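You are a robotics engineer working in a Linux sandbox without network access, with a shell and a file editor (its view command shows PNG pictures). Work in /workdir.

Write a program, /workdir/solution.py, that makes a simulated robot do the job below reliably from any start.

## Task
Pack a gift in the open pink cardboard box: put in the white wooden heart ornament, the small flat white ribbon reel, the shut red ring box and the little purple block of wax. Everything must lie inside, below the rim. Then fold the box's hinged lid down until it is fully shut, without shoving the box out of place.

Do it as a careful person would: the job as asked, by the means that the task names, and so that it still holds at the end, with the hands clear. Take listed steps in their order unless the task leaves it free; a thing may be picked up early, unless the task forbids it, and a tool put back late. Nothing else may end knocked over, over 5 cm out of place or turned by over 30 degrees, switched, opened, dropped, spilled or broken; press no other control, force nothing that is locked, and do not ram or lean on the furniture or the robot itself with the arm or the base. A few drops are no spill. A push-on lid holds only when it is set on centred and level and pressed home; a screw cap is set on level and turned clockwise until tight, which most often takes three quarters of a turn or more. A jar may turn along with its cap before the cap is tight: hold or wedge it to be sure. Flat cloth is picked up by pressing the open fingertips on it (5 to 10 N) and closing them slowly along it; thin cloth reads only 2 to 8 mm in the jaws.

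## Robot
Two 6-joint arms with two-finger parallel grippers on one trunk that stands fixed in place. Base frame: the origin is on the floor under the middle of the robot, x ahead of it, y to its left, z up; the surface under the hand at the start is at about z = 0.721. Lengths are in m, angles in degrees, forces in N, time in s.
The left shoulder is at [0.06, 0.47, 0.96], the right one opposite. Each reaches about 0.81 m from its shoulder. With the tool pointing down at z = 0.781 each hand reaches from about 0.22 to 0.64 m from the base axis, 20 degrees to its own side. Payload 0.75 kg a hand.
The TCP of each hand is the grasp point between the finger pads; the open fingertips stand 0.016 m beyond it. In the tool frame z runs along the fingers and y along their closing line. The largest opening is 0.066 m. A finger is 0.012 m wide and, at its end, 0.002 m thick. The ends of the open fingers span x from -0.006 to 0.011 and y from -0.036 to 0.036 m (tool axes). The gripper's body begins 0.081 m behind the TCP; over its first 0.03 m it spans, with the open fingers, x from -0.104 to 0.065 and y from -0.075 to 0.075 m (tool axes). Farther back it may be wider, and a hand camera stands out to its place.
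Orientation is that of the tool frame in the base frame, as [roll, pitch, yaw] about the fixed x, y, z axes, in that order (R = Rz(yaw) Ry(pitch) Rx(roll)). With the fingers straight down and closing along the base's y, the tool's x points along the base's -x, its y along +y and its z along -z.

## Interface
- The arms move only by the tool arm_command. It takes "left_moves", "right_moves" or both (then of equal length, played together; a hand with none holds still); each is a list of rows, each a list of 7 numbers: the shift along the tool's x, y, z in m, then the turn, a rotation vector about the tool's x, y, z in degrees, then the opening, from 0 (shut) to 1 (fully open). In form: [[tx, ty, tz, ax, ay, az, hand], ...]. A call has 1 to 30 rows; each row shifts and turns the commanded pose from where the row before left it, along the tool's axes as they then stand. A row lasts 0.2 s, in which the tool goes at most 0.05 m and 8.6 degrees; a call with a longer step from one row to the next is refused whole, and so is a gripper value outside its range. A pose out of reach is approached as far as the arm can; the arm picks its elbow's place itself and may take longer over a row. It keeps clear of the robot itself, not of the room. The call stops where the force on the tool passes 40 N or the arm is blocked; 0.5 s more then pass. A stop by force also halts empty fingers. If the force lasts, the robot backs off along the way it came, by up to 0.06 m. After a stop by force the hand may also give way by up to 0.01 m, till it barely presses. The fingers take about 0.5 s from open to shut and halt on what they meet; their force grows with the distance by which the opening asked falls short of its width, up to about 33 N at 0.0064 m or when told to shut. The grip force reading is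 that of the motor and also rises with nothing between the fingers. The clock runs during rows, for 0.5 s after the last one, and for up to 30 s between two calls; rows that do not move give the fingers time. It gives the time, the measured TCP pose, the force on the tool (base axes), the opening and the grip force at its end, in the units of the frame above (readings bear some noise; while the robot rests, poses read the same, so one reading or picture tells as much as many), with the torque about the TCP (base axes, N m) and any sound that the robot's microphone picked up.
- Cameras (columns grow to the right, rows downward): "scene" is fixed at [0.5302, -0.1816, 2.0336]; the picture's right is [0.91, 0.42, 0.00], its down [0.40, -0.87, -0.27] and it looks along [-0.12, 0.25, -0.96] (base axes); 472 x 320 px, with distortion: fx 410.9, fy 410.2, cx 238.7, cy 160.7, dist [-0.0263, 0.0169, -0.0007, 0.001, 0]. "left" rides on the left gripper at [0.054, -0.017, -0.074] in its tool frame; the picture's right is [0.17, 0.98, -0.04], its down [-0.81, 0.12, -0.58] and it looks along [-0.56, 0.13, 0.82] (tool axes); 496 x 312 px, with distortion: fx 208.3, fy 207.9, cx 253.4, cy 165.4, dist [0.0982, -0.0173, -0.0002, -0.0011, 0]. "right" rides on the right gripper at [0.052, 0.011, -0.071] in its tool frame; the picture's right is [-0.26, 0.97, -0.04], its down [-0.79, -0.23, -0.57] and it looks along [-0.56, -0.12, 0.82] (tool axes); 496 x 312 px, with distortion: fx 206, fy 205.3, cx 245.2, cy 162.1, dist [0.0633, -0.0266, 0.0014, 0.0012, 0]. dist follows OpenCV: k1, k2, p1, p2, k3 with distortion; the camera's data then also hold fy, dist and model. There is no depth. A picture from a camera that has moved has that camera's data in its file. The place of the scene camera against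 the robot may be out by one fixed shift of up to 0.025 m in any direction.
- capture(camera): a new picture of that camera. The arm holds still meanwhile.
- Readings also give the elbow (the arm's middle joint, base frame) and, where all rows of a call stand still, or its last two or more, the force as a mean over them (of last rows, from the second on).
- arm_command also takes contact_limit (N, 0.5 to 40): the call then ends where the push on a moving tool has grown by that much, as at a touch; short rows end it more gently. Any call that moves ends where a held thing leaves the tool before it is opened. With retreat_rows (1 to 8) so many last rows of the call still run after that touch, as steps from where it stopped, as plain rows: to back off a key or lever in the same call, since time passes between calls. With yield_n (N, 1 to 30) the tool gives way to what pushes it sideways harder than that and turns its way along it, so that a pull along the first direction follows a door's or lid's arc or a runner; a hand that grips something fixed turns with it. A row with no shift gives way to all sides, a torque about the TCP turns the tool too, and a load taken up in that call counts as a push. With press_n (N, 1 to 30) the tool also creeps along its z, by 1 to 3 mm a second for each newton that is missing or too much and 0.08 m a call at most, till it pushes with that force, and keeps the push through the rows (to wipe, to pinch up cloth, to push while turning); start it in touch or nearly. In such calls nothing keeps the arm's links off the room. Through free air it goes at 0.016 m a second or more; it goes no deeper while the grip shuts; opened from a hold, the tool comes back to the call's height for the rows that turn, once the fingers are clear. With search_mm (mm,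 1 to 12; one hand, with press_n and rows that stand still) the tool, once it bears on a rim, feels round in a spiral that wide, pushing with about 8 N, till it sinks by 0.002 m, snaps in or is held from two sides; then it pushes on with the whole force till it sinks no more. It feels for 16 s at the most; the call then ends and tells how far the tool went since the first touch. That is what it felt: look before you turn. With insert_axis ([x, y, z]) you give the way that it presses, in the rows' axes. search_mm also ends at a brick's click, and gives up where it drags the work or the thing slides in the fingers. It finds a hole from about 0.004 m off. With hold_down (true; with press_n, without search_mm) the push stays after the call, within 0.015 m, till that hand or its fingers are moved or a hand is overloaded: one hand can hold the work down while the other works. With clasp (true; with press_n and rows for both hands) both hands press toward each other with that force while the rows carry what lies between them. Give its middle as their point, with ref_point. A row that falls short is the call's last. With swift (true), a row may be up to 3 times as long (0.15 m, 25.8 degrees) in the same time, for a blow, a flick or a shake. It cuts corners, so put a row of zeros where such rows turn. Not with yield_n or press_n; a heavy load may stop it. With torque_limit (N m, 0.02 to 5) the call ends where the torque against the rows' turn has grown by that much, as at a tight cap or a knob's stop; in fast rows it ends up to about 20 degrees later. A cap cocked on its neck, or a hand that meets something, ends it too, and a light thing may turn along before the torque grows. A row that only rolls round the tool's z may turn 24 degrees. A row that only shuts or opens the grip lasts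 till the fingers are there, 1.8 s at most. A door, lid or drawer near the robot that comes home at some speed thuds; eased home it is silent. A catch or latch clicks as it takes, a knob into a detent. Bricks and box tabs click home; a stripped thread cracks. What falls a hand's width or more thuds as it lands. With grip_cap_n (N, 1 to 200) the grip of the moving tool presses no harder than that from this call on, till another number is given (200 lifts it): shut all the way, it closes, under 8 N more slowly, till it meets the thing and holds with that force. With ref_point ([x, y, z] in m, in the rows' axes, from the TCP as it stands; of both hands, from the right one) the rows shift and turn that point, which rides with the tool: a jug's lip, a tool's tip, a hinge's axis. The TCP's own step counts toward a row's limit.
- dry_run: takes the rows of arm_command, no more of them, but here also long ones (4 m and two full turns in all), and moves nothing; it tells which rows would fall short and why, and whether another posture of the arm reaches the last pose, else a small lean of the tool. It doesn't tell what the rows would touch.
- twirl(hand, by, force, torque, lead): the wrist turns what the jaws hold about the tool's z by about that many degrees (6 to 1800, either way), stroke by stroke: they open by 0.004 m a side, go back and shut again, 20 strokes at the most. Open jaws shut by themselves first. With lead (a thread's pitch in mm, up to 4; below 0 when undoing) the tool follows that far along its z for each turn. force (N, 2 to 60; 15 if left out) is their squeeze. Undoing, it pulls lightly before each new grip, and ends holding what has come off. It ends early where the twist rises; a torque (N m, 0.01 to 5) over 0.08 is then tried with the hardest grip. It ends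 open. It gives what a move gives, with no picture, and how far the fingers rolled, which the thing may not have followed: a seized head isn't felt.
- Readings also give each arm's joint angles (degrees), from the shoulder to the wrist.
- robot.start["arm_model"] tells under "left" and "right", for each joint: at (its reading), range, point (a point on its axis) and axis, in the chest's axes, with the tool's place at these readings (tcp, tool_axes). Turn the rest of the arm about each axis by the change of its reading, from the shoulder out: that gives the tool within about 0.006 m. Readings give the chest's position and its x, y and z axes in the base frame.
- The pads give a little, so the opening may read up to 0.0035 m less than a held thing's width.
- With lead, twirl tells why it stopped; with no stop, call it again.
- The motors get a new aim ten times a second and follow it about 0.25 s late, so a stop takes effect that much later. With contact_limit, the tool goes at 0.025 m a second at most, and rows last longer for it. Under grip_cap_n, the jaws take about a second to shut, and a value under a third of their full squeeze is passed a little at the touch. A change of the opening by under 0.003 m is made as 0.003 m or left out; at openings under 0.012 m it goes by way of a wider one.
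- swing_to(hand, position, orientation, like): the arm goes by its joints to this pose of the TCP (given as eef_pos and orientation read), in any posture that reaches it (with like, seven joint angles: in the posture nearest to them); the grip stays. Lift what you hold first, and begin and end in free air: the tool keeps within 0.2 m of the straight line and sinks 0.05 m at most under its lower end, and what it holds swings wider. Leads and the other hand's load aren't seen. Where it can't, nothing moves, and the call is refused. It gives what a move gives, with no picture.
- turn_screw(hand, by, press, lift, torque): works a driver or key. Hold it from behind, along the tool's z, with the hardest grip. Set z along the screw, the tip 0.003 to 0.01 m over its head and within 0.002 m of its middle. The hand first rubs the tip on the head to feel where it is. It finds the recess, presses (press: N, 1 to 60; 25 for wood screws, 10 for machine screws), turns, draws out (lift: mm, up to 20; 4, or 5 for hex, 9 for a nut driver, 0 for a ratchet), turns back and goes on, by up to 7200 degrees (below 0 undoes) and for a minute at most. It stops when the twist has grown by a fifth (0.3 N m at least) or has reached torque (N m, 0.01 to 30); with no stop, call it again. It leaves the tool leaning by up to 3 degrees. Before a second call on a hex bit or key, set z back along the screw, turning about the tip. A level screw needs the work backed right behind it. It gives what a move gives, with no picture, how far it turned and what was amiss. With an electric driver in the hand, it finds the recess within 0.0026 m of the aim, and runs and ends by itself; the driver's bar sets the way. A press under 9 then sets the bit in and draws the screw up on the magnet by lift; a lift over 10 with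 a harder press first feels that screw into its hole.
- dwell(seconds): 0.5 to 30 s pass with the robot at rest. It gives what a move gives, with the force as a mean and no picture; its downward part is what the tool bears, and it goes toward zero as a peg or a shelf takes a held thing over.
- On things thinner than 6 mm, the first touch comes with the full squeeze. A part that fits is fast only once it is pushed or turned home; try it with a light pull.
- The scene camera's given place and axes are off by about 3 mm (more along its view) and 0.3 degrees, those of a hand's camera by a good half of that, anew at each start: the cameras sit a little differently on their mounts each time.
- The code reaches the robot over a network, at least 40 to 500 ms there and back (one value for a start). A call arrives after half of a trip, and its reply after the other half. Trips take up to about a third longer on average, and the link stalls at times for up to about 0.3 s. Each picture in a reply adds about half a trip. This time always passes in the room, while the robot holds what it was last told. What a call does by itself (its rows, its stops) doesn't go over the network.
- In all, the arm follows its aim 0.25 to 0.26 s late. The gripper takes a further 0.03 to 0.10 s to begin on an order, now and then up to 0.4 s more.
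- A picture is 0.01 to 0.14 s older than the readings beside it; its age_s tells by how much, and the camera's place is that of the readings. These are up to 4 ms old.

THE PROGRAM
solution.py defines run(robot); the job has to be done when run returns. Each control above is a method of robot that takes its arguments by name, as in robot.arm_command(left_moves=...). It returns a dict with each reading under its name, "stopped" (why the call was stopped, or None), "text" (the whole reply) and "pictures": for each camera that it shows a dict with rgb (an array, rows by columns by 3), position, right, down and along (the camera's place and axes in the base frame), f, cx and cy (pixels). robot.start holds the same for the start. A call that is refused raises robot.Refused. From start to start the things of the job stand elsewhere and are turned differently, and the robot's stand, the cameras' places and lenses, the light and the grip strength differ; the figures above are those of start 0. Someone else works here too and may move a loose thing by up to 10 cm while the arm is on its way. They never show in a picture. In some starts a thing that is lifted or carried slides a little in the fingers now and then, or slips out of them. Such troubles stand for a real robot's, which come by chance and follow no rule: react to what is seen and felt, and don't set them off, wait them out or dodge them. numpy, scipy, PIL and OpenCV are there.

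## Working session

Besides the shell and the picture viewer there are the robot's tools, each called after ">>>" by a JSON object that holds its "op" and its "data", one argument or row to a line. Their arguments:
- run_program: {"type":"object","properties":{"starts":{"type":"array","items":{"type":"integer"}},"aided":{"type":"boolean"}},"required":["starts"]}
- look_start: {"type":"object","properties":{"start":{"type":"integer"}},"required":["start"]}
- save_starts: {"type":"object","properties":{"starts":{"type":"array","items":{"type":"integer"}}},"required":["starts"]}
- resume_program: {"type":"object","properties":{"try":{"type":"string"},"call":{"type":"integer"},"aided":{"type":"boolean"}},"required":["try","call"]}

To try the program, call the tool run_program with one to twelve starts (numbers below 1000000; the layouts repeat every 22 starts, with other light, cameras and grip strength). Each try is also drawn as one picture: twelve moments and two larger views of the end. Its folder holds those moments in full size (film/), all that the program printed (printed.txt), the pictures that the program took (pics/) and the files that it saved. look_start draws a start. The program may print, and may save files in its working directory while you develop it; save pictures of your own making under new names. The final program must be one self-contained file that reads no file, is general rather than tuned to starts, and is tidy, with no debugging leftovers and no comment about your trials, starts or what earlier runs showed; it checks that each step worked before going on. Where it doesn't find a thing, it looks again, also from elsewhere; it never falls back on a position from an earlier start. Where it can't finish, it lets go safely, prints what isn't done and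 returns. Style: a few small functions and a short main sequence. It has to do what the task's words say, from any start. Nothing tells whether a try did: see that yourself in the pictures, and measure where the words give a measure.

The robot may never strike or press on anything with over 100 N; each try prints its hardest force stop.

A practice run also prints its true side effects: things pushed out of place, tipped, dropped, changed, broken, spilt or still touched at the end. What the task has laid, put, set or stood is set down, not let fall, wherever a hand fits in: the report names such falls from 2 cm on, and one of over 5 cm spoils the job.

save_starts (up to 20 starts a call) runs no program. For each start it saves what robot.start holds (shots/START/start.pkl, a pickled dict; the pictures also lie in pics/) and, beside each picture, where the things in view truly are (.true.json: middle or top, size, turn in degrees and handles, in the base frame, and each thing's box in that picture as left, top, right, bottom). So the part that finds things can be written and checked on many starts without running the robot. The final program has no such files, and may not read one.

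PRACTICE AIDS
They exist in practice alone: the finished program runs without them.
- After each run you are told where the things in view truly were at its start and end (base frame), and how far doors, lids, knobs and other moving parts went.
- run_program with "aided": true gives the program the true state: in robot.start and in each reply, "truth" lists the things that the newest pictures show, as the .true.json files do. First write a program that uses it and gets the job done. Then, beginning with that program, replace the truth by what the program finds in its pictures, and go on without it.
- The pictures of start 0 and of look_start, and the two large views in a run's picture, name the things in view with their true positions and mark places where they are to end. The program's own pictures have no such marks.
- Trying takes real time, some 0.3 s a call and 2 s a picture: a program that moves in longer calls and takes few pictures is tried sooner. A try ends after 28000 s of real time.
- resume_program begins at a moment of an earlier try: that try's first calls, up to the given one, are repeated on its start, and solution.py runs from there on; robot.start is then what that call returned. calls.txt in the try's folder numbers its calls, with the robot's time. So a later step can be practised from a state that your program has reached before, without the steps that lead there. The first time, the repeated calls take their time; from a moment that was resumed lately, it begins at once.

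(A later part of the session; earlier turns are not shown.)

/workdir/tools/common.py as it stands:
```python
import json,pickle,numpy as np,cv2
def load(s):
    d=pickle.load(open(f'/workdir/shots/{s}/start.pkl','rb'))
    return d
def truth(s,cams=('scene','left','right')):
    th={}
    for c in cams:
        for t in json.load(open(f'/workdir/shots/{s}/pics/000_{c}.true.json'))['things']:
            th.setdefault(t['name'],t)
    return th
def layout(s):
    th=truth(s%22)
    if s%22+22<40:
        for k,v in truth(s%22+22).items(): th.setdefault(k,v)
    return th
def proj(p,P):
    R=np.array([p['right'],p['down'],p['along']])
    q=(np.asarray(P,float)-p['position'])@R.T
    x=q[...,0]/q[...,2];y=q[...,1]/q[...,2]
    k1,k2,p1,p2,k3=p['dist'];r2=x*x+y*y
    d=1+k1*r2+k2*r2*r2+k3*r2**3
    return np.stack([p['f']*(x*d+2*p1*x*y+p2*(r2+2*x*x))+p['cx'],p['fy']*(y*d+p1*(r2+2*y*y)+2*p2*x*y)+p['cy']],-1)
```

```bash
cd /workdir && wc -l src/*.py && cat src/a_kin.py src/b_world.py
```

```text
   94 src/a_kin.py
  133 src/b_world.py
  295 src/c_see.py
  230 src/d_plan.py
  752 total
"""Pack four gifts in the pink box and fold its lid shut.

All places are in the base frame. Lengths are in m and angles in radians.
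"""
from collections import namedtuple

import cv2
import numpy as np
from scipy import ndimage
from scipy.spatial import ConvexHull
from scipy.spatial.transform import Rotation

DEG = np.pi / 180
UP = np.array([0.0, 0.0, 1.0])
RNG = np.random.default_rng(0)


# ---------------------------------------------------------------- geometry

def turn(axis, angle):
    """Rotation matrices about the x, y or z axis (0, 1, 2)."""
    angle = np.asarray(angle, float)
    j, k = (axis + 1) % 3, (axis + 2) % 3
    R = np.zeros(angle.shape + (3, 3))
    R[..., axis, axis] = 1
    R[..., j, j] = R[..., k, k] = np.cos(angle)
    R[..., k, j] = np.sin(angle)
    R[..., j, k] = -np.sin(angle)
    return R


def frame(R=np.eye(3), p=(0, 0, 0)):
    """4 x 4 poses from rotations and positions."""
    p = np.asarray(p, float)
    T = np.zeros(np.broadcast_shapes(R.shape[:-2], p.shape[:-1]) + (4, 4))
    T[..., :3, :3], T[..., :3, 3], T[..., 3, 3] = R, p, 1
    return T


def apply(T, points):
    return points @ T[..., :3, :3].swapaxes(-1, -2) + T[..., None, :3, 3]


def grid(*values):
    """Every combination of the values, one to a row."""
    return np.stack(np.meshgrid(*values, indexing="ij"), -1).reshape(-1, len(values)).astype(float)


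def norm(v):
    return np.linalg.norm(v, axis=-1)


def chunked(function, rows, size):
    """A function of many rows, worked out a few at a time to save memory."""
    return np.concatenate([function(part) for part in np.array_split(rows, len(rows) // size + 1)])


# ---------------------------------------------------------------- the arms' kinematics

SHOULDER = {"left": np.array([0.06, 0.47, 0.96]), "right": np.array([0.06, -0.47, 0.96])}
UPPER_ARM, FOREARM, HAND, CRANK = np.hypot(0.3, 0.05955), 0.3, 0.1997, np.arctan2(0.05955, 0.3)
FLANGE = turn(1, 90 * DEG)


def forward(side, q):
    """The tool's pose for joint angles [waist, shoulder, elbow, roll, wrist, spin]."""
    fore = turn(2, q[..., 0]) @ turn(1, q[..., 1] + q[..., 2] - 90 * DEG)
    R = fore @ turn(0, q[..., 3]) @ turn(1, q[..., 4]) @ turn(0, q[..., 5]) @ FLANGE
    return frame(R, elbow(side, q) + FOREARM * fore[..., 0] + HAND * R[..., 2])


def elbow(side, q):
    return SHOULDER[side] + UPPER_ARM * (turn(2, q[..., 0]) @ turn(1, q[..., 1] + CRANK))[..., 2]


def inverse(side, T):
    """Joint angles for tool poses; a pose out of reach gives a straight elbow."""
    wrist = T[..., :3, 3] - HAND * T[..., :3, 2] - SHOULDER[side]
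    d = norm(wrist)
    waist = np.arctan2(wrist[..., 1], wrist[..., 0])
    lift = np.arccos(np.clip((UPPER_ARM ** 2 + d ** 2 - FOREARM ** 2) / (2 * UPPER_ARM * d), -1, 1))
    bend = np.arccos(np.clip((d ** 2 - UPPER_ARM ** 2 - FOREARM ** 2) / (2 * UPPER_ARM * FOREARM), -1, 1))
    shoulder = np.arccos(wrist[..., 2] / d) - lift - CRANK
    fore = turn(2, waist) @ turn(1, shoulder + bend + CRANK - 90 * DEG)
    M = fore.swapaxes(-1, -2) @ T[..., :3, :3] @ FLANGE.T
    return np.stack([waist, shoulder, bend + CRANK, np.arctan2(M[..., 1, 0], -M[..., 2, 0]),
                     np.arccos(np.clip(M[..., 0, 0], -1, 1)), np.arctan2(M[..., 0, 1], M[..., 0, 2])], -1)


def read_pose(reply, side):
    R = Rotation.from_euler("xyz", reply[side + "_orientation"], degrees=True).as_matrix()
    return frame(R, reply[side + "_eef_pos"])


# ---------------------------------------------------------------- the things and what is known of them

GIFTS = ("heart", "reel", "ring box", "wax")
SIZE = {"heart": np.array([0.094, 0.022, 0.083]), "reel": np.array([0.056, 0.056, 0.014]),
        "ring box": np.array([0.048, 0.048, 0.035]), "wax": np.array([0.024, 0.024, 0.014])}
LENGTH, WIDTH, HEIGHT, CARD, FLAP = 0.29, 0.18, 0.095, 0.003, 0.03
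HINGE = np.array([-LENGTH / 2, 0, HEIGHT + 0.001])
Edges = namedtuple("Edges", "middle along one other")


def cuboid(low, high):
    return grid(*zip(low, high))


def rounded(size, corner, bevel):
    """Corners of a block that stands on z = 0, with rounded upright edges and bevelled rims."""
    a = (np.arange(16) + 0.5) * np.pi / 8
    ray = np.c_[np.cos(a), np.sin(a)]
    layers = (bevel, 0), (0.3 * bevel, 0.3 * bevel), (0, bevel)
    return np.vstack([np.c_[np.sign(ray) * (size[:2] / 2 - corner) + ray * (corner - inset), np.full(16, z)]
                      for inset, rise in layers for z in (rise, size[2] - rise)])


def heart_solids():
    half = [(0, 66), (6, 75), (13, 81), (23, 83), (34, 80), (43, 71), (47, 58), (42, 42), (33, 28), (14, 8), (0, 8)]
    lobes = [np.array([(sign * x, y, z) for x, z in half for y in (-9.5, 9.5)]) / 1000 for sign in (-1, 1)]
    return lobes + [cuboid((-0.025, -0.011, 0), (0.025, 0.011, 0.008))]


def fingertips():
    """The last 36 mm of the fully open fingers, in the tool frame."""
    tip, root = grid((-0.001, 0.0094), (0.033, 0.0336), (0.016,)), grid((-0.0073, 0.017), (0.033, 0.0476), (-0.02,))
    return [np.vstack([tip, root]) * (1, sign, 1) for sign in (-1, 1)]


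def edges_of(solids, step):
    """Short pieces of the edges of convex solids, each with the normals of the two faces that meet in it."""
    rows, hulls = [], [ConvexHull(corners) for corners in solids]
    for hull in hulls:
        others = [h.equations for h in hulls if h is not hull]
        for (i, k), j in np.ndenumerate(hull.neighbors):
            one, other = hull.equations[[i, j], :3]
            if i < j and one @ other < 0.9999:
                a, b = hull.points[np.delete(hull.simplices[i], k)]
                n = int(np.ceil(norm(b - a) / step))
                along = (b - a) / n * np.sign(np.cross(one, other) @ (b - a))
                rows += [(p, along, one, other) for p in a + np.outer((np.arange(n) + 0.5) / n, b - a)
                         if all(max(faces @ np.r_[p, 1]) > 1e-4 for faces in others)]
    return Edges(*np.array(rows).swapaxes(0, 1))


# Each body as cuboids (lowest and highest corner) for clearance, and as convex solids for its outline.
BLOCKS = {"box": [((-LENGTH / 2, y, 0), (LENGTH / 2, y + CARD, HEIGHT)) for y in (-WIDTH / 2, WIDTH / 2 - CARD)] +
                 [((x, -WIDTH / 2, 0), (x + CARD, WIDTH / 2, HEIGHT)) for x in (-LENGTH / 2, LENGTH / 2 - CARD)],
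          "lid": [((0, -WIDTH / 2, 0), (LENGTH + CARD, WIDTH / 2, CARD)),
                  ((LENGTH, -WIDTH / 2, -FLAP), (LENGTH + CARD, WIDTH / 2, 0))],
          "heart": [((-0.047, -0.01, 0.03), (0.047, 0.01, 0.083)), ((-0.03, -0.011, 0), (0.03, 0.011, 0.03))],
          "reel": [((-0.028, -0.015, 0), (0.028, 0.015, 0.014)), ((-0.015, -0.028, 0), (0.015, 0.028, 0.014))],
          "ring box": [((-0.024, -0.024, 0), (0.024, 0.024, 0.035))], "wax": [((-0.012, -0.012, 0), (0.012, 0.012, 0.014))]}
SOLIDS = {"box": [cuboid((-LENGTH / 2, -WIDTH / 2, 0), (LENGTH / 2, WIDTH / 2, HEIGHT))],
          "lid": [cuboid(*block) for block in BLOCKS["lid"]], "heart": heart_solids(),
          "reel": [rounded(SIZE["reel"], 0.028, 0)], "ring box": [rounded(SIZE["ring box"], 0.006, 0.004)],
          "wax": [rounded(SIZE["wax"], 0.004, 0.003)], "fingers": fingertips()}
EDGES = {name: edges_of(solids, {"box": 0.012, "lid": 0.012, "fingers": 0.004}.get(name, 0.008)) for name, solids in SOLIDS.items()}

# The unknowns, each with how far it may be off at first. A body has x, y, yaw and the log of its scale.
DOUBT = {"table": [0.006], "lid": [4 * DEG], "scene camera": [0.005] * 3 + [0.012] * 3,
         **{side + " camera": [0.003] * 3 + [0.0012] * 3 for side in SHOULDER},
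         **{side: np.array([1.5, 0.7, 0.7, 2.5, 2, 2]) * DEG for side in SHOULDER},
         **{name: [0.015, 0.015, 8 * DEG, 0.015] for name in ("box",) + GIFTS}}
SLOT = {name: np.arange(end - len(doubt), end)
        for (name, doubt), end in zip(DOUBT.items(), np.cumsum([len(d) for d in DOUBT.values()]))}


CELL, CORNER, CELLS = 0.01, np.array([0.1, -0.75]), (95, 150)


def cell(points):
    """Indices into the map of the table."""
    index = np.clip(np.rint((points[..., :2] - CORNER) / CELL).astype(int), 0, np.array(CELLS) - 1)
    return index[..., 0], index[..., 1]


class World:
    """The estimate of the things' places and of the cameras' and joints' errors, with its covariance."""

    def __init__(self):
        self.cov = np.diag(np.concatenate(list(DOUBT.values())) ** 2)
        self.x = np.zeros(len(self.cov))
        self.x[SLOT["table"]], self.x[SLOT["lid"]] = 0.721, 101 * DEG
        self.known, self.packed = [], []
        self.room = self.inland = None

    @property
    def table(self):
        return self.x[SLOT["table"][0]]

    def pose(self, name, x=None):
        """A body's frame, scaled to its size; x may hold many trial estimates."""
        x = self.x if x is None else x
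        if name == "lid":
            return self.pose("box", x) @ frame(turn(1, -x[..., SLOT["lid"][0]]), HINGE)
        px, py, yaw, scale = np.moveaxis(x[..., SLOT[name]], -1, 0)
        z = x[..., SLOT["table"][0]] + CARD * (name in self.packed)
        return frame(turn(2, yaw) * np.exp(scale)[..., None, None], np.stack([px, py, z], -1))

    def loosen(self, part, doubt):
        """Allow for a change of this size in the first few unknowns of a part."""
        slot = SLOT[part][:len(doubt)]
        self.cov[slot, slot] += np.square(doubt)

    def put(self, name, spot, doubt):
        """Take a body to stand at this x, y, yaw now."""
        slot = SLOT[name][:3]
        self.x[slot], self.cov[slot, :], self.cov[:, slot] = spot, 0, 0
        self.loosen(name, doubt)
        self.forget(name)
        self.known += ["box", "lid"] if name == "box" else [name]
        if name in GIFTS and self.in_box(self.pose(name)[None, :3, 3])[0]:
            self.packed.append(name)

    def forget(self, name):
        gone = ("box", "lid") if name == "box" else (name,)
        self.known, self.packed = ([n for n in names if n not in gone] for names in (self.known, self.packed))

    def in_box(self, points):
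        return (np.abs(apply(np.linalg.inv(self.pose("box")), points)[:, :2]) < (LENGTH / 2, WIDTH / 2)).all(1)

    def blocks(self, without=(), x=None):
        """Every known body as cuboids: a frame, and the lowest and highest corner in it."""
        return [(self.pose(name, x), *np.array(block)) for name in self.known if name not in without for block in BLOCKS[name]]
```

```bash
cd /workdir && cat src/c_see.py
```

```text
# ---------------------------------------------------------------- seeing

# Per body: the mix of red, green and blue in which it stands out, and a contrast that counts as half an edge.
CONTRAST = {"box": ((1, -1, 0), 0.06), "lid": ((1, -1, 0), 0.06), "ring box": ((1, -1.3, 0), 0.1),
            "wax": ((-0.3, -0.9, 1), 0.07), "heart": ((0, 0.7, 0.3), 0.04), "reel": ((0, 0.7, 0.3), 0.04),
            "fingers": ((0, -1, 0), 0.1)}
WHITE = ("heart", "reel")
MATCH = {"box": 0.4, "lid": 0.3, "fingers": 0.3, "heart": 0.3, "reel": 0.35, "ring box": 0.4, "wax": 0.4}
CHANCE = {"box": 0.2, "heart": 0.2, "reel": 0.25, "ring box": 0.3, "wax": 0.3}
# Per body: the search's step, the turn after which it looks the same, and how many turns are tried.
SEARCH = {"box": (0.015, 2 * np.pi, 72), "heart": (0.008, np.pi, 16), "reel": (0.006, 0, 1),
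          "ring box": (0.006, np.pi / 2, 6), "wax": (0.005, np.pi / 2, 4)}
CORE = {"box": grid((-0.12, 0, 0.12), (-0.07, 0.07), (0.015, 0.08)), "lid": grid((0.06, 0.16, 0.26), (-0.06, 0.06), (0,)),
        "heart": np.r_[grid((-0.03, 0.03), (0,), (0.05, 0.07)), grid((0,), (0,), (0.02, 0.05))],
        **{name: grid((-0.25, 0.25), (-0.25, 0.25), (0.7,)) * SIZE[name] for name in GIFTS[1:]}}
FINGER = np.array([(x, y, z) for z, xs, ys in ((0.018, (-0.007, 0.009), (-0.002, 0.004)),
                                               (-0.03, (-0.021, 0.025), (-0.001, 0.025)),
                                               (-0.058, (-0.025, 0.033), (-0.001, 0.031))) for x in xs for y in ys])


def camera_pose(picture):
    axes = Rotation.from_matrix(np.array([picture[k] for k in ("right", "down", "along")]).T)
    return frame(axes.as_matrix(), picture["position"])


def white_point(rgb):
    """The colour of the bright, near-neutral surfaces in a picture."""
    pixels = cv2.blur(rgb.astype(np.float32), (3, 3))[::2, ::2].reshape(-1, 3) + 5
    pixels = pixels[pixels.mean(1) >= np.percentile(pixels.mean(1), 60)]
    tint, middle = np.log(pixels[:, ::2] / pixels[:, 1:2]), np.zeros(2)
    for radius in (0.25, 0.15, 0.08, 0.05, 0.05):
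        near = norm(tint - middle) <= max(radius, norm(tint - middle).min())
        middle = np.median(tint[near], 0)
    return np.median(pixels[near], 0)


def colours(rgb):
    """Where a white-balanced picture has the colour of each body, and of the bare table."""
    r, g, b = np.moveaxis(np.log(np.maximum(cv2.GaussianBlur(rgb, (0, 0), 0.7), 0.03)), -1, 0)
    red, blue = r - g, b - g
    pink = (red > 0.15) & (red < 0.9) & (blue > -0.06) & (blue < 0.7 * red)
    white = (red > -0.15) & (red < 0.3) & (np.abs(blue) < 0.18) & (g > -0.7)
    return {"box": pink, "lid": pink, "ring box": (red > 0.7) & (blue < 0.5 * red), "heart": white, "reel": white,
            "wax": (blue > 0.28) & (blue > 0.8 * red) & (red > 0.1),
            "table": (red > -0.1) & (red < 0.2) & (np.abs(blue) < 0.12) & (g > -0.85)}


class View:
    """An undistorted, white-balanced picture and how its camera is mounted."""

    def __init__(self, picture, white, camera, mount=None, opening=0.0):
        self.camera, self.mount, self.given = camera, mount, camera_pose(picture)
        self.K = np.array([[picture["f"], 0, picture["cx"]], [0, picture["fy"], picture["cy"]], [0, 0, 1]])
        rgb = picture["rgb"].astype(np.float32) / white
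        maps = cv2.initUndistortRectifyMap(self.K, np.array(picture["dist"]), None, self.K, rgb.shape[1::-1], cv2.CV_32FC1)
        self.rgb = cv2.remap(rgb, *maps, cv2.INTER_CUBIC, borderMode=cv2.BORDER_REPLICATE)
        self.open = cv2.remap(np.ones(rgb.shape[:2], np.uint8), *maps, cv2.INTER_NEAREST)
        self.open = ndimage.binary_erosion(self.open, iterations=3).astype(np.uint8)
        self.slopes, self.colours = {}, colours(self.rgb)
        if mount is not None:
            self.q = inverse(camera, self.given @ np.linalg.inv(mount))
            for sign in (-1, 1):
                self.blank(apply(np.linalg.inv(mount), (FINGER + (0, opening / 2, 0)) * (1, sign, 1)), self.open)

    def blank(self, corners, mask):
        """Clear from a mask what a convex solid covers; its corners are in the camera's axes."""
        if corners[:, 2].max() > 0.004:
            hull = cv2.convexHull(self.pixels(np.maximum(corners, (-9, -9, 0.004))).astype(np.int32))
            cv2.polylines(cv2.fillConvexPoly(mask, hull, 0), [hull], True, 0, 5)

    def error(self, x):
        e = x[..., SLOT[self.camera + " camera"]]
        return frame(turn(0, e[..., 0]) @ turn(1, e[..., 1]) @ turn(2, e[..., 2]), e[..., 3:])

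    def pose(self, x):
        """The camera's true pose under the estimate x."""
        if self.mount is None:
            return self.given @ self.error(x)
        return forward(self.camera, self.q + x[..., SLOT[self.camera]]) @ self.mount @ self.error(x)

    def facing(self, world, name, x):
        """A body's frame in the camera's axes."""
        if name == "fingers":
            return np.linalg.inv(self.mount @ self.error(x))
        return np.linalg.inv(self.pose(x)) @ world.pose(name, x)

    def pixels(self, points):
        depth = points[..., 2:]
        return np.where(depth > 0.003, points @ self.K[:2].T / np.maximum(depth, 0.003), -1)

    def at(self, image, pixels):
        column = np.clip(pixels[..., 0] + 0.5, 0, image.shape[1] - 1).astype(int)
        return image[np.clip(pixels[..., 1] + 0.5, 0, image.shape[0] - 1).astype(int), column]

    def slope(self, name, blur):
        """The picture's gradient in a body's colour mix, in units of its contrast."""
        mix, contrast = CONTRAST[name]
        if (mix, blur) not in self.slopes:
            image = cv2.GaussianBlur(self.rgb @ np.float32(mix), (0, 0), blur) * np.float32(np.hypot(blur, 1) * 2.5 / contrast)
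            self.slopes[mix, blur] = np.dstack(np.gradient(image)[::-1])
        return self.slopes[mix, blur]


def support(name, slope, inward):
    """0 to 1: how well a gradient bears out an edge that has the body on this side."""
    across = (slope * inward).sum(-1)
    aslant = np.abs(slope[..., 0] * inward[..., 1] - slope[..., 1] * inward[..., 0])
    strength = np.maximum((np.abs(across) if name in WHITE else across) - aslant, 0)
    return strength / (strength + 1)


def outline(view, name, T):
    """The edge pieces that show for each trial frame T: which trial, which piece, pixel, inward normal, length."""
    edges = EDGES[name]
    eye = np.linalg.inv(T)[:, :3, 3]
    one, other = (eye @ n.T > (n * edges.middle).sum(1) for n in (edges.one, edges.other))
    crease = ((edges.one * edges.other).sum(1) < 0.5) & (name in WHITE)
    trial, piece = np.nonzero((one != other) | (one & other & crease))
    R = T[trial, :3, :3]
    points = np.einsum("nij,nj->ni", R, edges.middle[piece]) + T[trial, :3, 3]
    across = np.cross(points, np.einsum("nij,nj->ni", R, edges.along[piece]))[:, :2]
    length = norm(across) + 1e-12
    inward = across * (np.where(one[trial, piece], -1, 1) / length)[:, None]
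    return trial, piece, view.pixels(points), inward, length * view.K[0, 0] / np.maximum(points[:, 2], 0.02) ** 2


def pierced(eye, points, blocks, beyond=1.0, shrink=0.0):
    """Whether the line of sight to each point, drawn out to beyond times its length, meets one of the cuboids."""
    hit = np.zeros(len(points), bool)
    for T, low, high in blocks:
        ends = apply(np.linalg.inv(T), np.vstack([eye, points]))
        t = (np.array([low + shrink, high - shrink])[:, None] - ends[0]) / (ends[1:] - ends[0] + 1e-12)
        hit |= np.maximum(t.min(0).max(1), 0) < np.minimum(t.max(0).min(1), beyond)
    return hit


def visible(world, view, name, x):
    """The points of a body's outline that the view shows, with inward normals and lengths in pixels."""
    _, piece, pixels, inward, length = outline(view, name, view.facing(world, name, x[None]))
    local, camera = EDGES[name].middle[piece], view.pose(x)
    if name == "fingers":
        return local[local[:, 2] > -0.019], inward[local[:, 2] > -0.019], length[local[:, 2] > -0.019] / 2
    points, eye = apply(world.pose(name, x), local), camera[:3, 3]
    if name in GIFTS:
        hidden = pierced(eye, points, world.blocks(without=[name], x=x))
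    else:
        beside = points - 2 * (inward @ camera[:3, :2].T) * norm(points - eye)[:, None] / view.K[0, 0]
        hidden = pierced(eye, beside, world.blocks(without=GIFTS, x=x), beyond=9)
    keep = (view.at(view.open, pixels) > 0) & ~hidden
    return local[keep], inward[keep], np.minimum(length[keep], 12)


def project(world, view, name, local, trials):
    return view.pixels(apply(view.facing(world, name, trials), local))


def align(world, view, names):
    """The likeliest of many estimates drawn from the present doubt, narrowed in a few rounds."""
    seen = [(name, *visible(world, view, name, world.x)) for name in names]
    root, best = np.linalg.cholesky(world.cov), np.zeros(len(world.x))
    for width, blur in ((1, 4), (0.4, 2), (0.15, 2)):
        draws = best + np.r_[np.zeros((1, len(best))), width * RNG.normal(size=(1500, len(best)))]
        trials, score = world.x + draws @ root.T, 0
        for name, local, inward, length in seen:
            pixels = project(world, view, name, local[::2], trials)
            fit = support(name, view.at(view.slope(name, blur), pixels), inward[::2])
            score = score + fit @ length[::2]
        best = draws[np.argmax(score)]
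    return world.x + root @ best


def measure(world, view, name, x, reach):
    """Seek each edge across its line. Gives how it moves with the unknowns, how far off it lies, its support and length."""
    local, inward, length = visible(world, view, name, x)
    if not len(local):
        return np.zeros((0, len(x))), length, length, length
    pixels = project(world, view, name, local, x + 1e-5 * np.eye(len(x) + 1, len(x), -1))
    jacobian = ((pixels[1:] - pixels[0]) * inward).sum(-1).T / 1e-5
    steps = np.linspace(-reach, reach, 33)
    line = np.float32(pixels[0, :, None] + steps[:, None] * inward[:, None])
    fit = support(name, cv2.remap(view.slope(name, 0.8), line, None, cv2.INTER_CUBIC), inward[:, None])
    peak = np.argmax(fit / (1 - fit) * np.exp(-0.5 * (steps / reach) ** 2), 1)
    return jacobian, steps[peak], fit[np.arange(len(peak)), peak] * (peak % 32 > 0), length


def refine(world, view, names, x):
    """An iterated Kalman step on the bodies' edges. Gives the estimate, its covariance and each body's match."""
    prior = np.linalg.inv(world.cov)
    for reach in (6, 4, 3, 2, 2, 2):
        parts = [measure(world, view, name, x, reach) for name in names]
        J, offset, fit, length = (np.concatenate(column) for column in zip(*parts))
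        step = np.zeros(len(x))
        for _ in range(3):
            weight = 0.25 * length * fit ** 2 / (1 + (3 * (offset - J @ step) / reach) ** 2)
            cov = np.linalg.inv(prior + (J.T * weight) @ J)
            step = cov @ ((J.T * weight) @ offset + prior @ (world.x - x))
        x = x + step
    match = {name: np.average(fit * (abs(offset) < 1.3), weights=length)
             for name, (_, offset, fit, length) in zip(names, parts) if length.sum() > 20}
    return x, (cov + cov.T) / 2, match


def observe(world, view, names):
    """Correct the estimate by one view. Gives for each body that lay in view whether it was found there."""
    found = {name: True for name in names if visible(world, view, name, world.x)[2].sum() > 20}
    while any(found.values()):
        used = [name for name in found if found[name]]
        x, cov, match = refine(world, view, used, align(world, view, used))
        worst = min(match, key=match.get, default=None)
        if worst is None or match[worst] > MATCH[worst]:
            world.x, world.cov = x, cov
            return {name: ok for name, ok in found.items() if name in match or not ok}
        found[worst] = False
    return found


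def trial_frames(world, view, name, spots):
    """The frames of a body's parts in a camera's axes if it stood at these x, y, yaw, and where it would be in sight."""
    T = frame(turn(2, spots[:, 2]), np.c_[spots[:, :2], np.full(len(spots), world.table)])
    camera = view.pose(world.x)
    parts = {name: np.linalg.inv(camera) @ T}
    if name == "box":
        parts["lid"] = parts[name] @ frame(turn(1, -world.x[SLOT["lid"][0]]), HINGE)
        return parts, np.ones(len(T), bool)
    return parts, ~pierced(camera[:3, 3], T[:, :3, 3] + UP * SIZE[name][2] * 0.8, world.blocks(without=GIFTS))


def colour_share(world, views, name, spots):
    """For each spot, how much of a body standing there would have the right colour in the views."""
    right, seen = 0, 0.5
    for view in views:
        parts, sight = trial_frames(world, view, name, spots)
        for part, T in parts.items():
            pixels = view.pixels(apply(T, CORE[part]))
            shown = view.at(view.open, pixels) * sight[:, None]
            right, seen = right + (shown * view.at(view.colours[part], pixels)).sum(1), seen + shown.sum(1)
    return right / seen


def evidence(world, views, name, spots, blur):
    """For each spot, how strongly the views' edges speak for a body standing there."""
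    total = np.zeros(len(spots))
    for view in views:
        parts, sight = trial_frames(world, view, name, spots)
        for part, T in parts.items():
            trial, _, pixels, inward, length = outline(view, part, T)
            length = np.minimum(length, 12) * view.at(view.open, pixels) * sight[trial]
            fit = support(part, view.at(view.slope(part, blur), pixels), inward)
            seen = np.bincount(trial, length, len(spots))
            total += np.bincount(trial, length * (fit - CHANCE[name]), len(spots)) / np.sqrt(seen + 20)
    return total


def search(world, views, name):
    """The x, y and yaw within reach at which the views show a body best, and the evidence for it."""
    step, period, turns = SEARCH[name]
    xy = grid(np.arange(0.18, 0.85, step), np.arange(-0.65, 0.65, step))
    xy = xy[np.min([norm(xy - shoulder[:2]) for shoulder in SHOULDER.values()], 0) < 0.78]
    spots = np.c_[np.repeat(xy, turns, 0), np.tile(np.arange(turns) * period / turns, len(xy))]
    spots = spots[chunked(lambda part: colour_share(world, views, name, part), spots, 20000) > 0.7]
    for width, blur in ((0, 2), (0.5, 1.2), (0.25, 0.8), (0.12, 0.8)):
        if not len(spots):
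            return None, 0
        if width:
            nudges = RNG.normal(size=(len(spots), 30, 3)) * width * np.array([step, step, period / turns])
            spots = np.r_[spots, (spots[:, None] + nudges).reshape(-1, 3)]
        score = chunked(lambda part: evidence(world, views, name, part, blur), spots, 2000)
        spots = spots[np.argsort(-score)[:30]]
    return spots[0], score.max()


def map_table(world, views):
    """Carve away the space that the views show to be empty: what is left on the table is clutter."""
    points = grid(*(np.arange(n) * CELL for n in CELLS + (26,))).reshape(*CELLS, 26, 3) + np.r_[CORNER, world.table]
    empty, covered = np.zeros((2,) + points.shape[:3], bool)
    for view in views:
        told, into = view.open.copy(), np.linalg.inv(view.pose(world.x))
        for name in world.known:
            for corners in SOLIDS[name]:
                view.blank(apply(into @ world.pose(name), corners), told)
        pixels = view.pixels(apply(into, points))
        bare = view.at(view.colours["table"], pixels)
        empty |= (view.at(told, pixels) > 0) & bare
        covered |= (view.at(told, pixels) > 0) & ~bare
    labels, _ = ndimage.label(ndimage.binary_opening((empty & ~covered)[..., 0], iterations=2))
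    areas = np.bincount(labels.ravel(), labels.ravel() > 0)
    corners = np.argwhere(areas[labels] >= 0.25 * areas.max())[:, ::-1].astype(np.int32)
    top = cv2.fillConvexPoly(np.zeros(CELLS, np.uint8), cv2.convexHull(corners), 1)
    world.inland = ndimage.distance_transform_edt(top) * CELL
    solid = np.cumprod(covered & ~empty, 2) * (world.inland > CELL)[..., None]
    solid = ndimage.binary_opening(solid, np.ones((2, 2, 1)))
    solid[-1, 0, 0] = True
    world.room = ndimage.distance_transform_edt(~np.pad(solid, ((0, 0), (0, 0), (0, 15)))) * CELL
```

```bash
cd /workdir && cat src/d_plan.py; cat tools/lib.py; cat /tmp/p1.py; cat /tmp/t7.py
```

```text
# ---------------------------------------------------------------- planning

LIMITS = np.array([(-120, -90, 25, -115, 14, -168), (120, 68.5, 165, 115, 121, 168)]) * DEG
SOFTNESS = np.array([5, 1, 4, 12, 5, 5]) * DEG
HOME = {side: np.array([sign * 5, -30, 92, 0, 108, 0]) * DEG for side, sign in (("left", 1), ("right", -1))}
STAND = (np.eye(4), np.array([-0.3, -0.61, 0.76]), np.array([0.18, 0.61, 0.845]))
DOWN = np.diag([-1.0, 1.0, -1.0])
PAD = np.array([0.004, 0.0, 0.016])
FULL, RISE, RELAY = 0.066, 0.12, 1.0
SLACK = {"heart": 0.0, "reel": 0.005, "ring box": 0.003, "wax": 0.005}
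GRIP = {"heart": 0.019, "reel": 0.056, "ring box": 0.048, "wax": 0.024}
TILTS = np.array([0, 10, 20, 30, 40, 48, -10, -20, -30, -40]) * DEG
Stop = namedtuple("Stop", "cost index pose away")
Placing = namedtuple("Placing", "cost side tilt grasp spot pick")
Transfer = namedtuple("Transfer", "cost side grasp pick place")


def opening_for(name):
    return min(FULL, GRIP[name] + 0.022)


def hand_spheres(side, opening, load=()):
    """Rows of x, y, z, radius in the tool frame; the fingers and the points of the load come first."""
    finger = ((0.004, 0.001, 0.011, 0.006), (0.004, 0.004, -0.002, 0.009), (0.004, 0.007, -0.018, 0.012),
              (0.004, 0.01, -0.036, 0.017), (-0.008, 0.014, -0.058, 0.017), (0.016, 0.014, -0.058, 0.017))
    camera = -0.015 if side == "left" else 0.015
    rows = [(*point, 0.002) for point in load]
    rows += [(x, sign * (opening / 2 + y), z, r) for x, y, z, r in finger for sign in (-1, 1)]
    rows += [(x, y, -0.094, 0.014) for x in (-0.013, 0.013) for y in np.linspace(-0.063, 0.063, 6)]
    rows += [(0.052, camera, -0.074, 0.016), (0.038, camera, -0.09, 0.014), (-0.055, 0, -0.115, 0.025), (-0.085, 0, -0.115, 0.03)]
    return np.array(rows + [(0, 0, z, 0.038) for z in (-0.125, -0.16, -0.2)])


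def load_points(name, grasp):
    """A sparse outline of a held gift, in the tool frame."""
    points = EDGES[name].middle
    _, first = np.unique(np.floor(points / 0.024 + 0.5), axis=0, return_index=True)
    return apply(np.linalg.inv(grasp), np.vstack([points[first], extremes(name)]))


def extremes(name):
    corners = np.vstack(SOLIDS[name])
    return corners[np.unique(np.argmax(corners @ turn(2, np.arange(8) * np.pi / 4)[..., 0].T, 0))]


def distance(points, block):
    T, low, high = block
    out = np.abs(apply(np.linalg.inv(T), points) - (low + high) / 2) - (high - low) / 2
    return np.sqrt(np.einsum("...i,...i", *[np.maximum(out, 0)] * 2))


def arm_spheres(side, q, spheres):
    T, bend = forward(side, q), elbow(side, q)[..., None, :]
    wrist = (T[..., :3, 3] - HAND * T[..., :3, 2])[..., None, :]
    links = [bend + (wrist - bend) * np.linspace(0, 0.85, 6)[:, None], bend + (SHOULDER[side] - bend) * 0.3]
    return np.concatenate([apply(T, spheres[:, :3])] + links, -2), np.r_[spheres[:, 3], np.full(7, 0.04)]


def touching(gap, scale):
    """A cost that is near 0 with room to spare, 1 at a touch and far more beyond it."""
    return np.exp(-gap / scale) + 20 * (gap < 0.001)


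def hazard(world, side, q, spheres, without=(), scale=0.005):
    """The cost of how near postures come to the table, the robot's stand, the known bodies and the clutter."""
    centres, radii = arm_spheres(side, q, spheres)
    above = centres[..., 2] - world.table
    gap = np.minimum(above + 0.03 * (radii < 0.0125), distance(centres, STAND))
    for name in set(world.known) - set(without):
        for block in BLOCKS[name]:
            gap = np.minimum(gap, distance(centres, (world.pose(name), *np.array(block))) + SLACK.get(name, 0) * (name in world.packed))
    cost = touching((gap - radii).min(-1), scale)
    if world.room is not None:
        level = np.clip(np.rint(above / CELL).astype(int), 0, world.room.shape[2] - 1)
        cost += 0.5 * np.exp(-(world.room[(*cell(centres), level)] - radii).min(-1) / (scale + 0.007))
    return cost


def strain(q):
    """The cost of postures near the joints' limits."""
    margin = np.minimum(q - LIMITS[0], LIMITS[1] - q) / SOFTNESS
    cost = 0.4 * np.exp(-np.maximum(margin, 0)).sum(-1) + 0.01 * (q[..., 3] ** 2 + q[..., 5] ** 2)
    return np.where(margin.min(-1) > 0, cost, np.inf)


def pose_costs(world, side, poses, spheres, without, extra=0.0):
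    q = inverse(side, poses)
    cost = strain(q) + extra
    cost[cost < 5] += chunked(lambda part: hazard(world, side, part, spheres, without), q[cost < 5], 500)
    return cost


def shifted(T, offset):
    return frame(T[..., :3, :3], T[..., :3, 3] + offset)


def best_stop(world, side, poses, spheres, without, extra):
    """The safest of many low tool poses, with the straight way up from it."""
    cost = pose_costs(world, side, poses, spheres, without, extra)
    best = np.argsort(cost)[:60]
    ways = UP + (-poses[best, :3, 2] - UP)[:, None] * np.array([0, 0.5, 1])[:, None]
    ways *= RISE / ways[..., 2:]
    line = shifted(poses[best, None, None], ways[:, :, None] * np.linspace(0.15, 1, 6)[:, None])
    along = pose_costs(world, side, line, spheres, without)
    total = cost[best, None] + 0.5 * along.max(2) + 0.3 * along[..., -1] + np.array([0, 0.005, 0.01])
    i, way = np.unravel_index(np.argmin(total), total.shape)
    return Stop(total[i, way], best[i], poses[best[i]], ways[i, way])


def grasps(name, tilt, lean=0.0):
    """Tool poses in a gift's frame: tilted about the closing line, and leant out of the faces' plane."""
    sides = {"heart": 2, "reel": 24}.get(name, 4)
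    R = turn(2, np.arange(sides) * 2 * np.pi / sides) @ turn(0, lean) @ turn(1, -tilt) @ DOWN
    middle = UP * {"heart": 0.05, "ring box": 0.017}.get(name, 0.008)
    tip_height = {"heart": 0.037, "ring box": 0.007}.get(name, 0.002) + 0.0055 * abs(np.sin(tilt))
    return frame(R, middle + R[:, :, 2] * (middle[2] - tip_height) / np.cos(tilt) - R @ PAD)


def upright(T):
    """A body's frame without its scale."""
    return frame(T[:3, :3] / norm(T[:3, 0]), T[:3, 3])


def tilt_cost(tilt):
    return 0.15 * tilt ** 2


def best_pick(world, side, name, tilt):
    leans = np.array([0, -10, 10, -20, 20] if name == "heart" else [0]) * DEG
    options = np.concatenate([grasps(name, tilt, lean) for lean in leans])
    count = len(options) // len(leans)
    stop = best_stop(world, side, upright(world.pose(name)) @ options, hand_spheres(side, opening_for(name)),
                     [name], np.repeat(8 * leans ** 2, count) + tilt_cost(tilt))
    return stop, grasps(name, tilt)[stop.index % count]


def carrying(side, name, grasp):
    return hand_spheres(side, min(FULL, GRIP[name] + 0.012), load_points(name, grasp))


def box_spots(world, name):
    """Poses for a gift in the box, some a little over its floor, with the cost of that."""
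    drops = (0,) if name == "heart" else (0, 0.007, 0.014)
    x, y, yaw, drop = grid(np.linspace(-0.12, 0.12, 21), np.linspace(-0.06, 0.06, 11), np.arange(24) * 15 * DEG, drops).T
    local = frame(turn(2, yaw), np.c_[x, y, CARD + drop])
    fits = (np.abs(apply(local, extremes(name))[..., :2]) < np.array([LENGTH, WIDTH]) / 2 - CARD - 0.007).all((1, 2))
    return upright(world.pose("box")) @ local[fits], 2000 * drop[fits] ** 2


def placings(world, name, relay):
    """The cheapest ways to have a gift in either hand and set it in the box, spread over the box's floor."""
    spots, extra = box_spots(world, name)
    found = []
    for side in SHOULDER:
        for tilt in TILTS:
            pick, grasp = best_pick(world, side, name, tilt)
            getting = min(pick.cost, relay + tilt_cost(tilt) + 0.3 * (tilt < 0))
            if getting < 4:
                cost = pose_costs(world, side, spots @ grasp, carrying(side, name, grasp), [name], extra + getting)
                found += [Placing(cost[i], side, tilt, grasp, spots[i], pick if getting == pick.cost else None)
                          for i in np.argsort(cost)[:400] if cost[i] < 10]
    kinds = {}
    for p in sorted(found, key=lambda p: p.cost):
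        heading = np.arctan2(*(p.spot @ p.grasp)[:2, 1]) % np.pi
        kinds.setdefault((*np.rint(p.spot[:2, 3] / 0.012), p.side, int(heading / (np.pi / 6))), p)
    return list(kinds.values())[:300]


def crowding(name, placed, later, placings):
    """For each way to place a gift and each way to place a later one: how much the first is in the way."""
    spheres = {}
    for p in placings:
        spheres.setdefault((p.side, p.tilt), carrying(p.side, later, p.grasp))
    points = np.array([apply(p.spot @ p.grasp, spheres[p.side, p.tilt][:, :3]) for p in placings])
    radii = spheres[p.side, p.tilt][:, 3]
    gap = np.array([np.min([distance(points, (p.spot, *np.array(block))) - radii for block in BLOCKS[name]], (0, 2)) for p in placed])
    return touching(gap + SLACK[name], 0.005)


def best_placing(world, names, relay):
    """How to place the first of these gifts so that there is room for the others, too."""
    options = [placings(world, name, RELAY if i else relay) for i, name in enumerate(names)]
    chosen, total = np.zeros((1, 0), int), np.zeros(1)
    for k, (name, ways) in enumerate(zip(names, options)):
        if not ways:
            break
        cost = total[:, None] + [p.cost for p in ways]
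        for j in range(k):
            cost = cost + crowding(names[j], options[j], name, ways)[chosen[:, j]]
        before, way = np.unravel_index(np.argsort(cost, None)[:8000], cost.shape)
        chosen, total = np.c_[chosen[before], way], cost[before, way]
    return options[0][chosen[0, 0]] if options[0] else None


def relay_spots(world, name, side, tilt):
    """Poses on free table from which this arm could take a gift at this tilt, and what that would cost."""
    xy = grid(np.arange(0.2, 0.8, 0.02), np.arange(-0.4, 0.4, 0.02))
    points = np.c_[xy, np.full(len(xy), world.table + 0.01)]
    free = np.min([world.inland[cell(xy)], world.room[(*cell(xy), 1)]] +
                  [distance(points, block) for block in world.blocks([name])], 0) - SIZE[name][0] / 2
    keep = np.flatnonzero((free > 0.012) & ~world.in_box(points))
    spots = frame(turn(2, np.arange(24) * 15 * DEG), points[keep, None] - 0.01 * UP)
    options = grasps(name, tilt)[:1 if name == "reel" else None]
    cost = pose_costs(world, side, spots[:, :, None] @ options, hand_spheres(side, opening_for(name)), [name]).min(2)
    if name == "reel":
        cost[:] = cost.min(1, keepdims=True)
    return spots.reshape(-1, 4, 4), (cost + 0.5 * np.exp(-free[keep, None] / 0.02)).ravel()


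def plan_transfer(world, names, relay):
    """The next move of the first of these gifts: into the box, or to where the better placed arm can take it."""
    name, way = names[0], best_placing(world, names, relay)
    if way is None:
        return None
    if way.pick is not None:
        nudges = frame(turn(2, RNG.normal(0, 4 * DEG, 200)), RNG.normal(0, 0.003, (200, 3)) * (1, 1, 0))
        spots, extra = way.spot @ np.r_[[np.eye(4)], nudges], np.r_[0, 15 * norm(nudges[:, :3, 3])]
        choices = [(way.side, way.pick, way.grasp)]
    else:
        spots, extra = relay_spots(world, name, way.side, way.tilt)
        choices = [(side, *best_pick(world, side, name, tilt)) for side in SHOULDER for tilt in TILTS]
    best = None
    for side, pick, grasp in sorted(choices, key=lambda choice: choice[1].cost):
        if len(spots) and pick.cost < (best.cost if best else 10):
            place = best_stop(world, side, spots @ grasp, carrying(side, name, grasp), [name], extra)
            if pick.cost + place.cost < (best.cost if best else 10):
                best = Transfer(pick.cost + place.cost, side, grasp, pick, place)
    return best


import sys,glob,pickle,os,time; sys.path.insert(0,'/workdir/tools')
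from common import load,truth,layout
for f in sorted(glob.glob('/workdir/src/[a-z]_*.py')): exec(compile(open(f).read(),f,'exec'))
np.set_printoptions(precision=2,suppress=True,linewidth=220)
TRUE={'heart':'heart ornament','reel':'ribbon reel','ring box':'ring box','wax':'wax melt'}
def true_world(th,tight=True):
    w=World();b=th['shoe box'];l=th['shoe box lid']
    w.x[SLOT['table']]=b['foot_top_z'][0];w.x[SLOT['lid']]=l['now']*DEG
    f=np.array(b['centre'])-l['pivot'];yaw=(b['yaw']+90)*DEG
    if np.cos(yaw)*f[0]+np.sin(yaw)*f[1]<0: yaw+=np.pi
    w.x[SLOT['box']]=[*b['centre'][:2],yaw,0];w.known=['box','lid']
    for n,t in TRUE.items():
        if t in th: w.x[SLOT[n]]=[*th[t]['centre'][:2],th[t]['yaw']*DEG,0];w.known.append(n)
    if tight:
        d=np.diag(w.cov).copy()
        for n in('box',)+GIFTS: d[SLOT[n]]=np.array([4e-4,4e-4,.3*DEG,.003])**2
        d[SLOT['table']]=4e-4**2;d[SLOT['lid']]=(.2*DEG)**2;w.cov=np.diag(d)
    return w
def draw(w,view,names,x=None,z=2,col=(0,255,0),im=None):
    x=w.x if x is None else x
    if im is None:
        im=np.clip(view.rgb[:,:,::-1]*190*(.6+.4*view.open[...,None]),0,255).astype(np.uint8);im=cv2.resize(im,None,fx=z,fy=z,interpolation=cv2.INTER_CUBIC)
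    for n in names:
        l,inw,_=visible(w,view,n,x)
        for u,d in zip(project(w,view,n,l,x),inw):
            c=tuple(int(k) for k in (u+.5)*z*16-8);cv2.circle(im,c,12,col,-1,cv2.LINE_AA,4)
    return im
def sheet(ims,cols,out='/workdir/view/a.png'):
    H=max(i.shape[0] for i in ims);W=max(i.shape[1] for i in ims);M=np.zeros(((len(ims)+cols-1)//cols*H,cols*W,3),np.uint8)
    for k,i in enumerate(ims): M[k//cols*H:k//cols*H+i.shape[0],k%cols*W:k%cols*W+i.shape[1]]=i
    cv2.imwrite(out,M)
def label(im,t): cv2.putText(im,str(t),(5,20),0,.6,(0,255,255),2);return im
def logged(run,tags=None):
    s=int(run.split('start')[1]);log=pickle.load(open(f'/workdir/runs/{run}/log.pkl','rb'));st=load(s);out=[]
    for c in SHOULDER:
        mount=np.linalg.inv(read_pose(st,c))@camera_pose(st['pictures'][c])
        es=[(i,tag,r['pictures'][c]) for i,(tag,cc,r) in enumerate(log) if cc==c and (tags is None or tag in tags)]
        if not es: continue
        white=np.median([white_point(p['rgb']) for _,_,p in es],0)
        for i,tag,p in es:
            v=View(p,white,c,mount,log[i-1][2][c+'_grip_width']);v.tag=tag;v.move=log[i-2][2];out.append(v)
    return s,out
exec(open('/workdir/tools/lib.py').read())
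def gapof(w,side,T,sp,name,only):
    q=inverse(side,T);c,r=arm_spheres(side,q,sp);g=np.min([distance(c,b) for b in w.blocks([n for n in w.known if n==name or n not in only])+[STAND]],0)-r
    return min(99,round(g.min()*1e3))
for s in map(int,sys.argv[1:]):
    w=true_world(layout(s));w.room=np.full(CELLS+(40,),.3);w.inland=np.full(CELLS,.2);line=f'{s:2}';t0=time.time()
    for i,name in enumerate(GIFTS):
        for k in range(3):
            t=plan_transfer(w,GIFTS[i:],RELAY*(1+k))
            if t is None: line+=' NONE';break
            spot=t.place.pose@np.linalg.inv(t.grasp);ins=w.in_box(spot[None,:3,3])[0];sp=carrying(t.side,name,t.grasp)
            tl=np.arctan2(-t.grasp[2,0],-t.grasp[2,2])/DEG
            if ins: line+=f" |{t.side[0]} {t.pick.cost:.1f}+{t.place.cost:.1f} t{tl:3.0f} g{gapof(w,t.side,t.place.pose,sp,name,('box','lid','heart')):2} d{(spot[2,3]-w.table-CARD)*1e3:2.0f}"
            else: line+=f" R{t.side[0]}"
            w.x[SLOT[name]]=[*spot[:2,3],np.arctan2(spot[1,0],spot[0,0]),0]
            if ins: w.packed.append(name);break
    print(line,f'{time.time()-t0:.0f}s')
exec(open('/workdir/tools/lib.py').read())
for s in map(int,sys.argv[1:]):
    p=load(s)['pictures']['scene'];v=View(p,white_point(p['rgb']),'scene');w=World();tw=true_world(layout(s));t=time.time()
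    spot,sc=search(w,[v],'box');line=f'{s:2} '
    if spot is None: print(line,'none');continue
    w.put('box',spot,[.03,.03,.1]);x,cov,m=refine(w,v,w.known,w.x);w.x,w.cov=x,cov
    e=w.x[SLOT['box']]-tw.x[SLOT['box']];line+=f"box {sc:4.1f} {e[0]*1e3:3.0f} {e[1]*1e3:3.0f} {((e[2]+np.pi)%(2*np.pi)-np.pi)/DEG:4.1f} lid {(w.x-tw.x)[1]/DEG:4.1f} m {m.get('box',0):.2f} {m.get('lid',0):.2f}"
    for n in GIFTS:
        spot,sc=search(w,[v],n)
        d=norm(spot[:2]-tw.x[SLOT[n]][:2]-e[:2])*1e3 if spot is not None else -1
        line+=f" | {sc:4.1f} {d:3.0f}"
    print(line,f'{time.time()-t:.0f}s')
```

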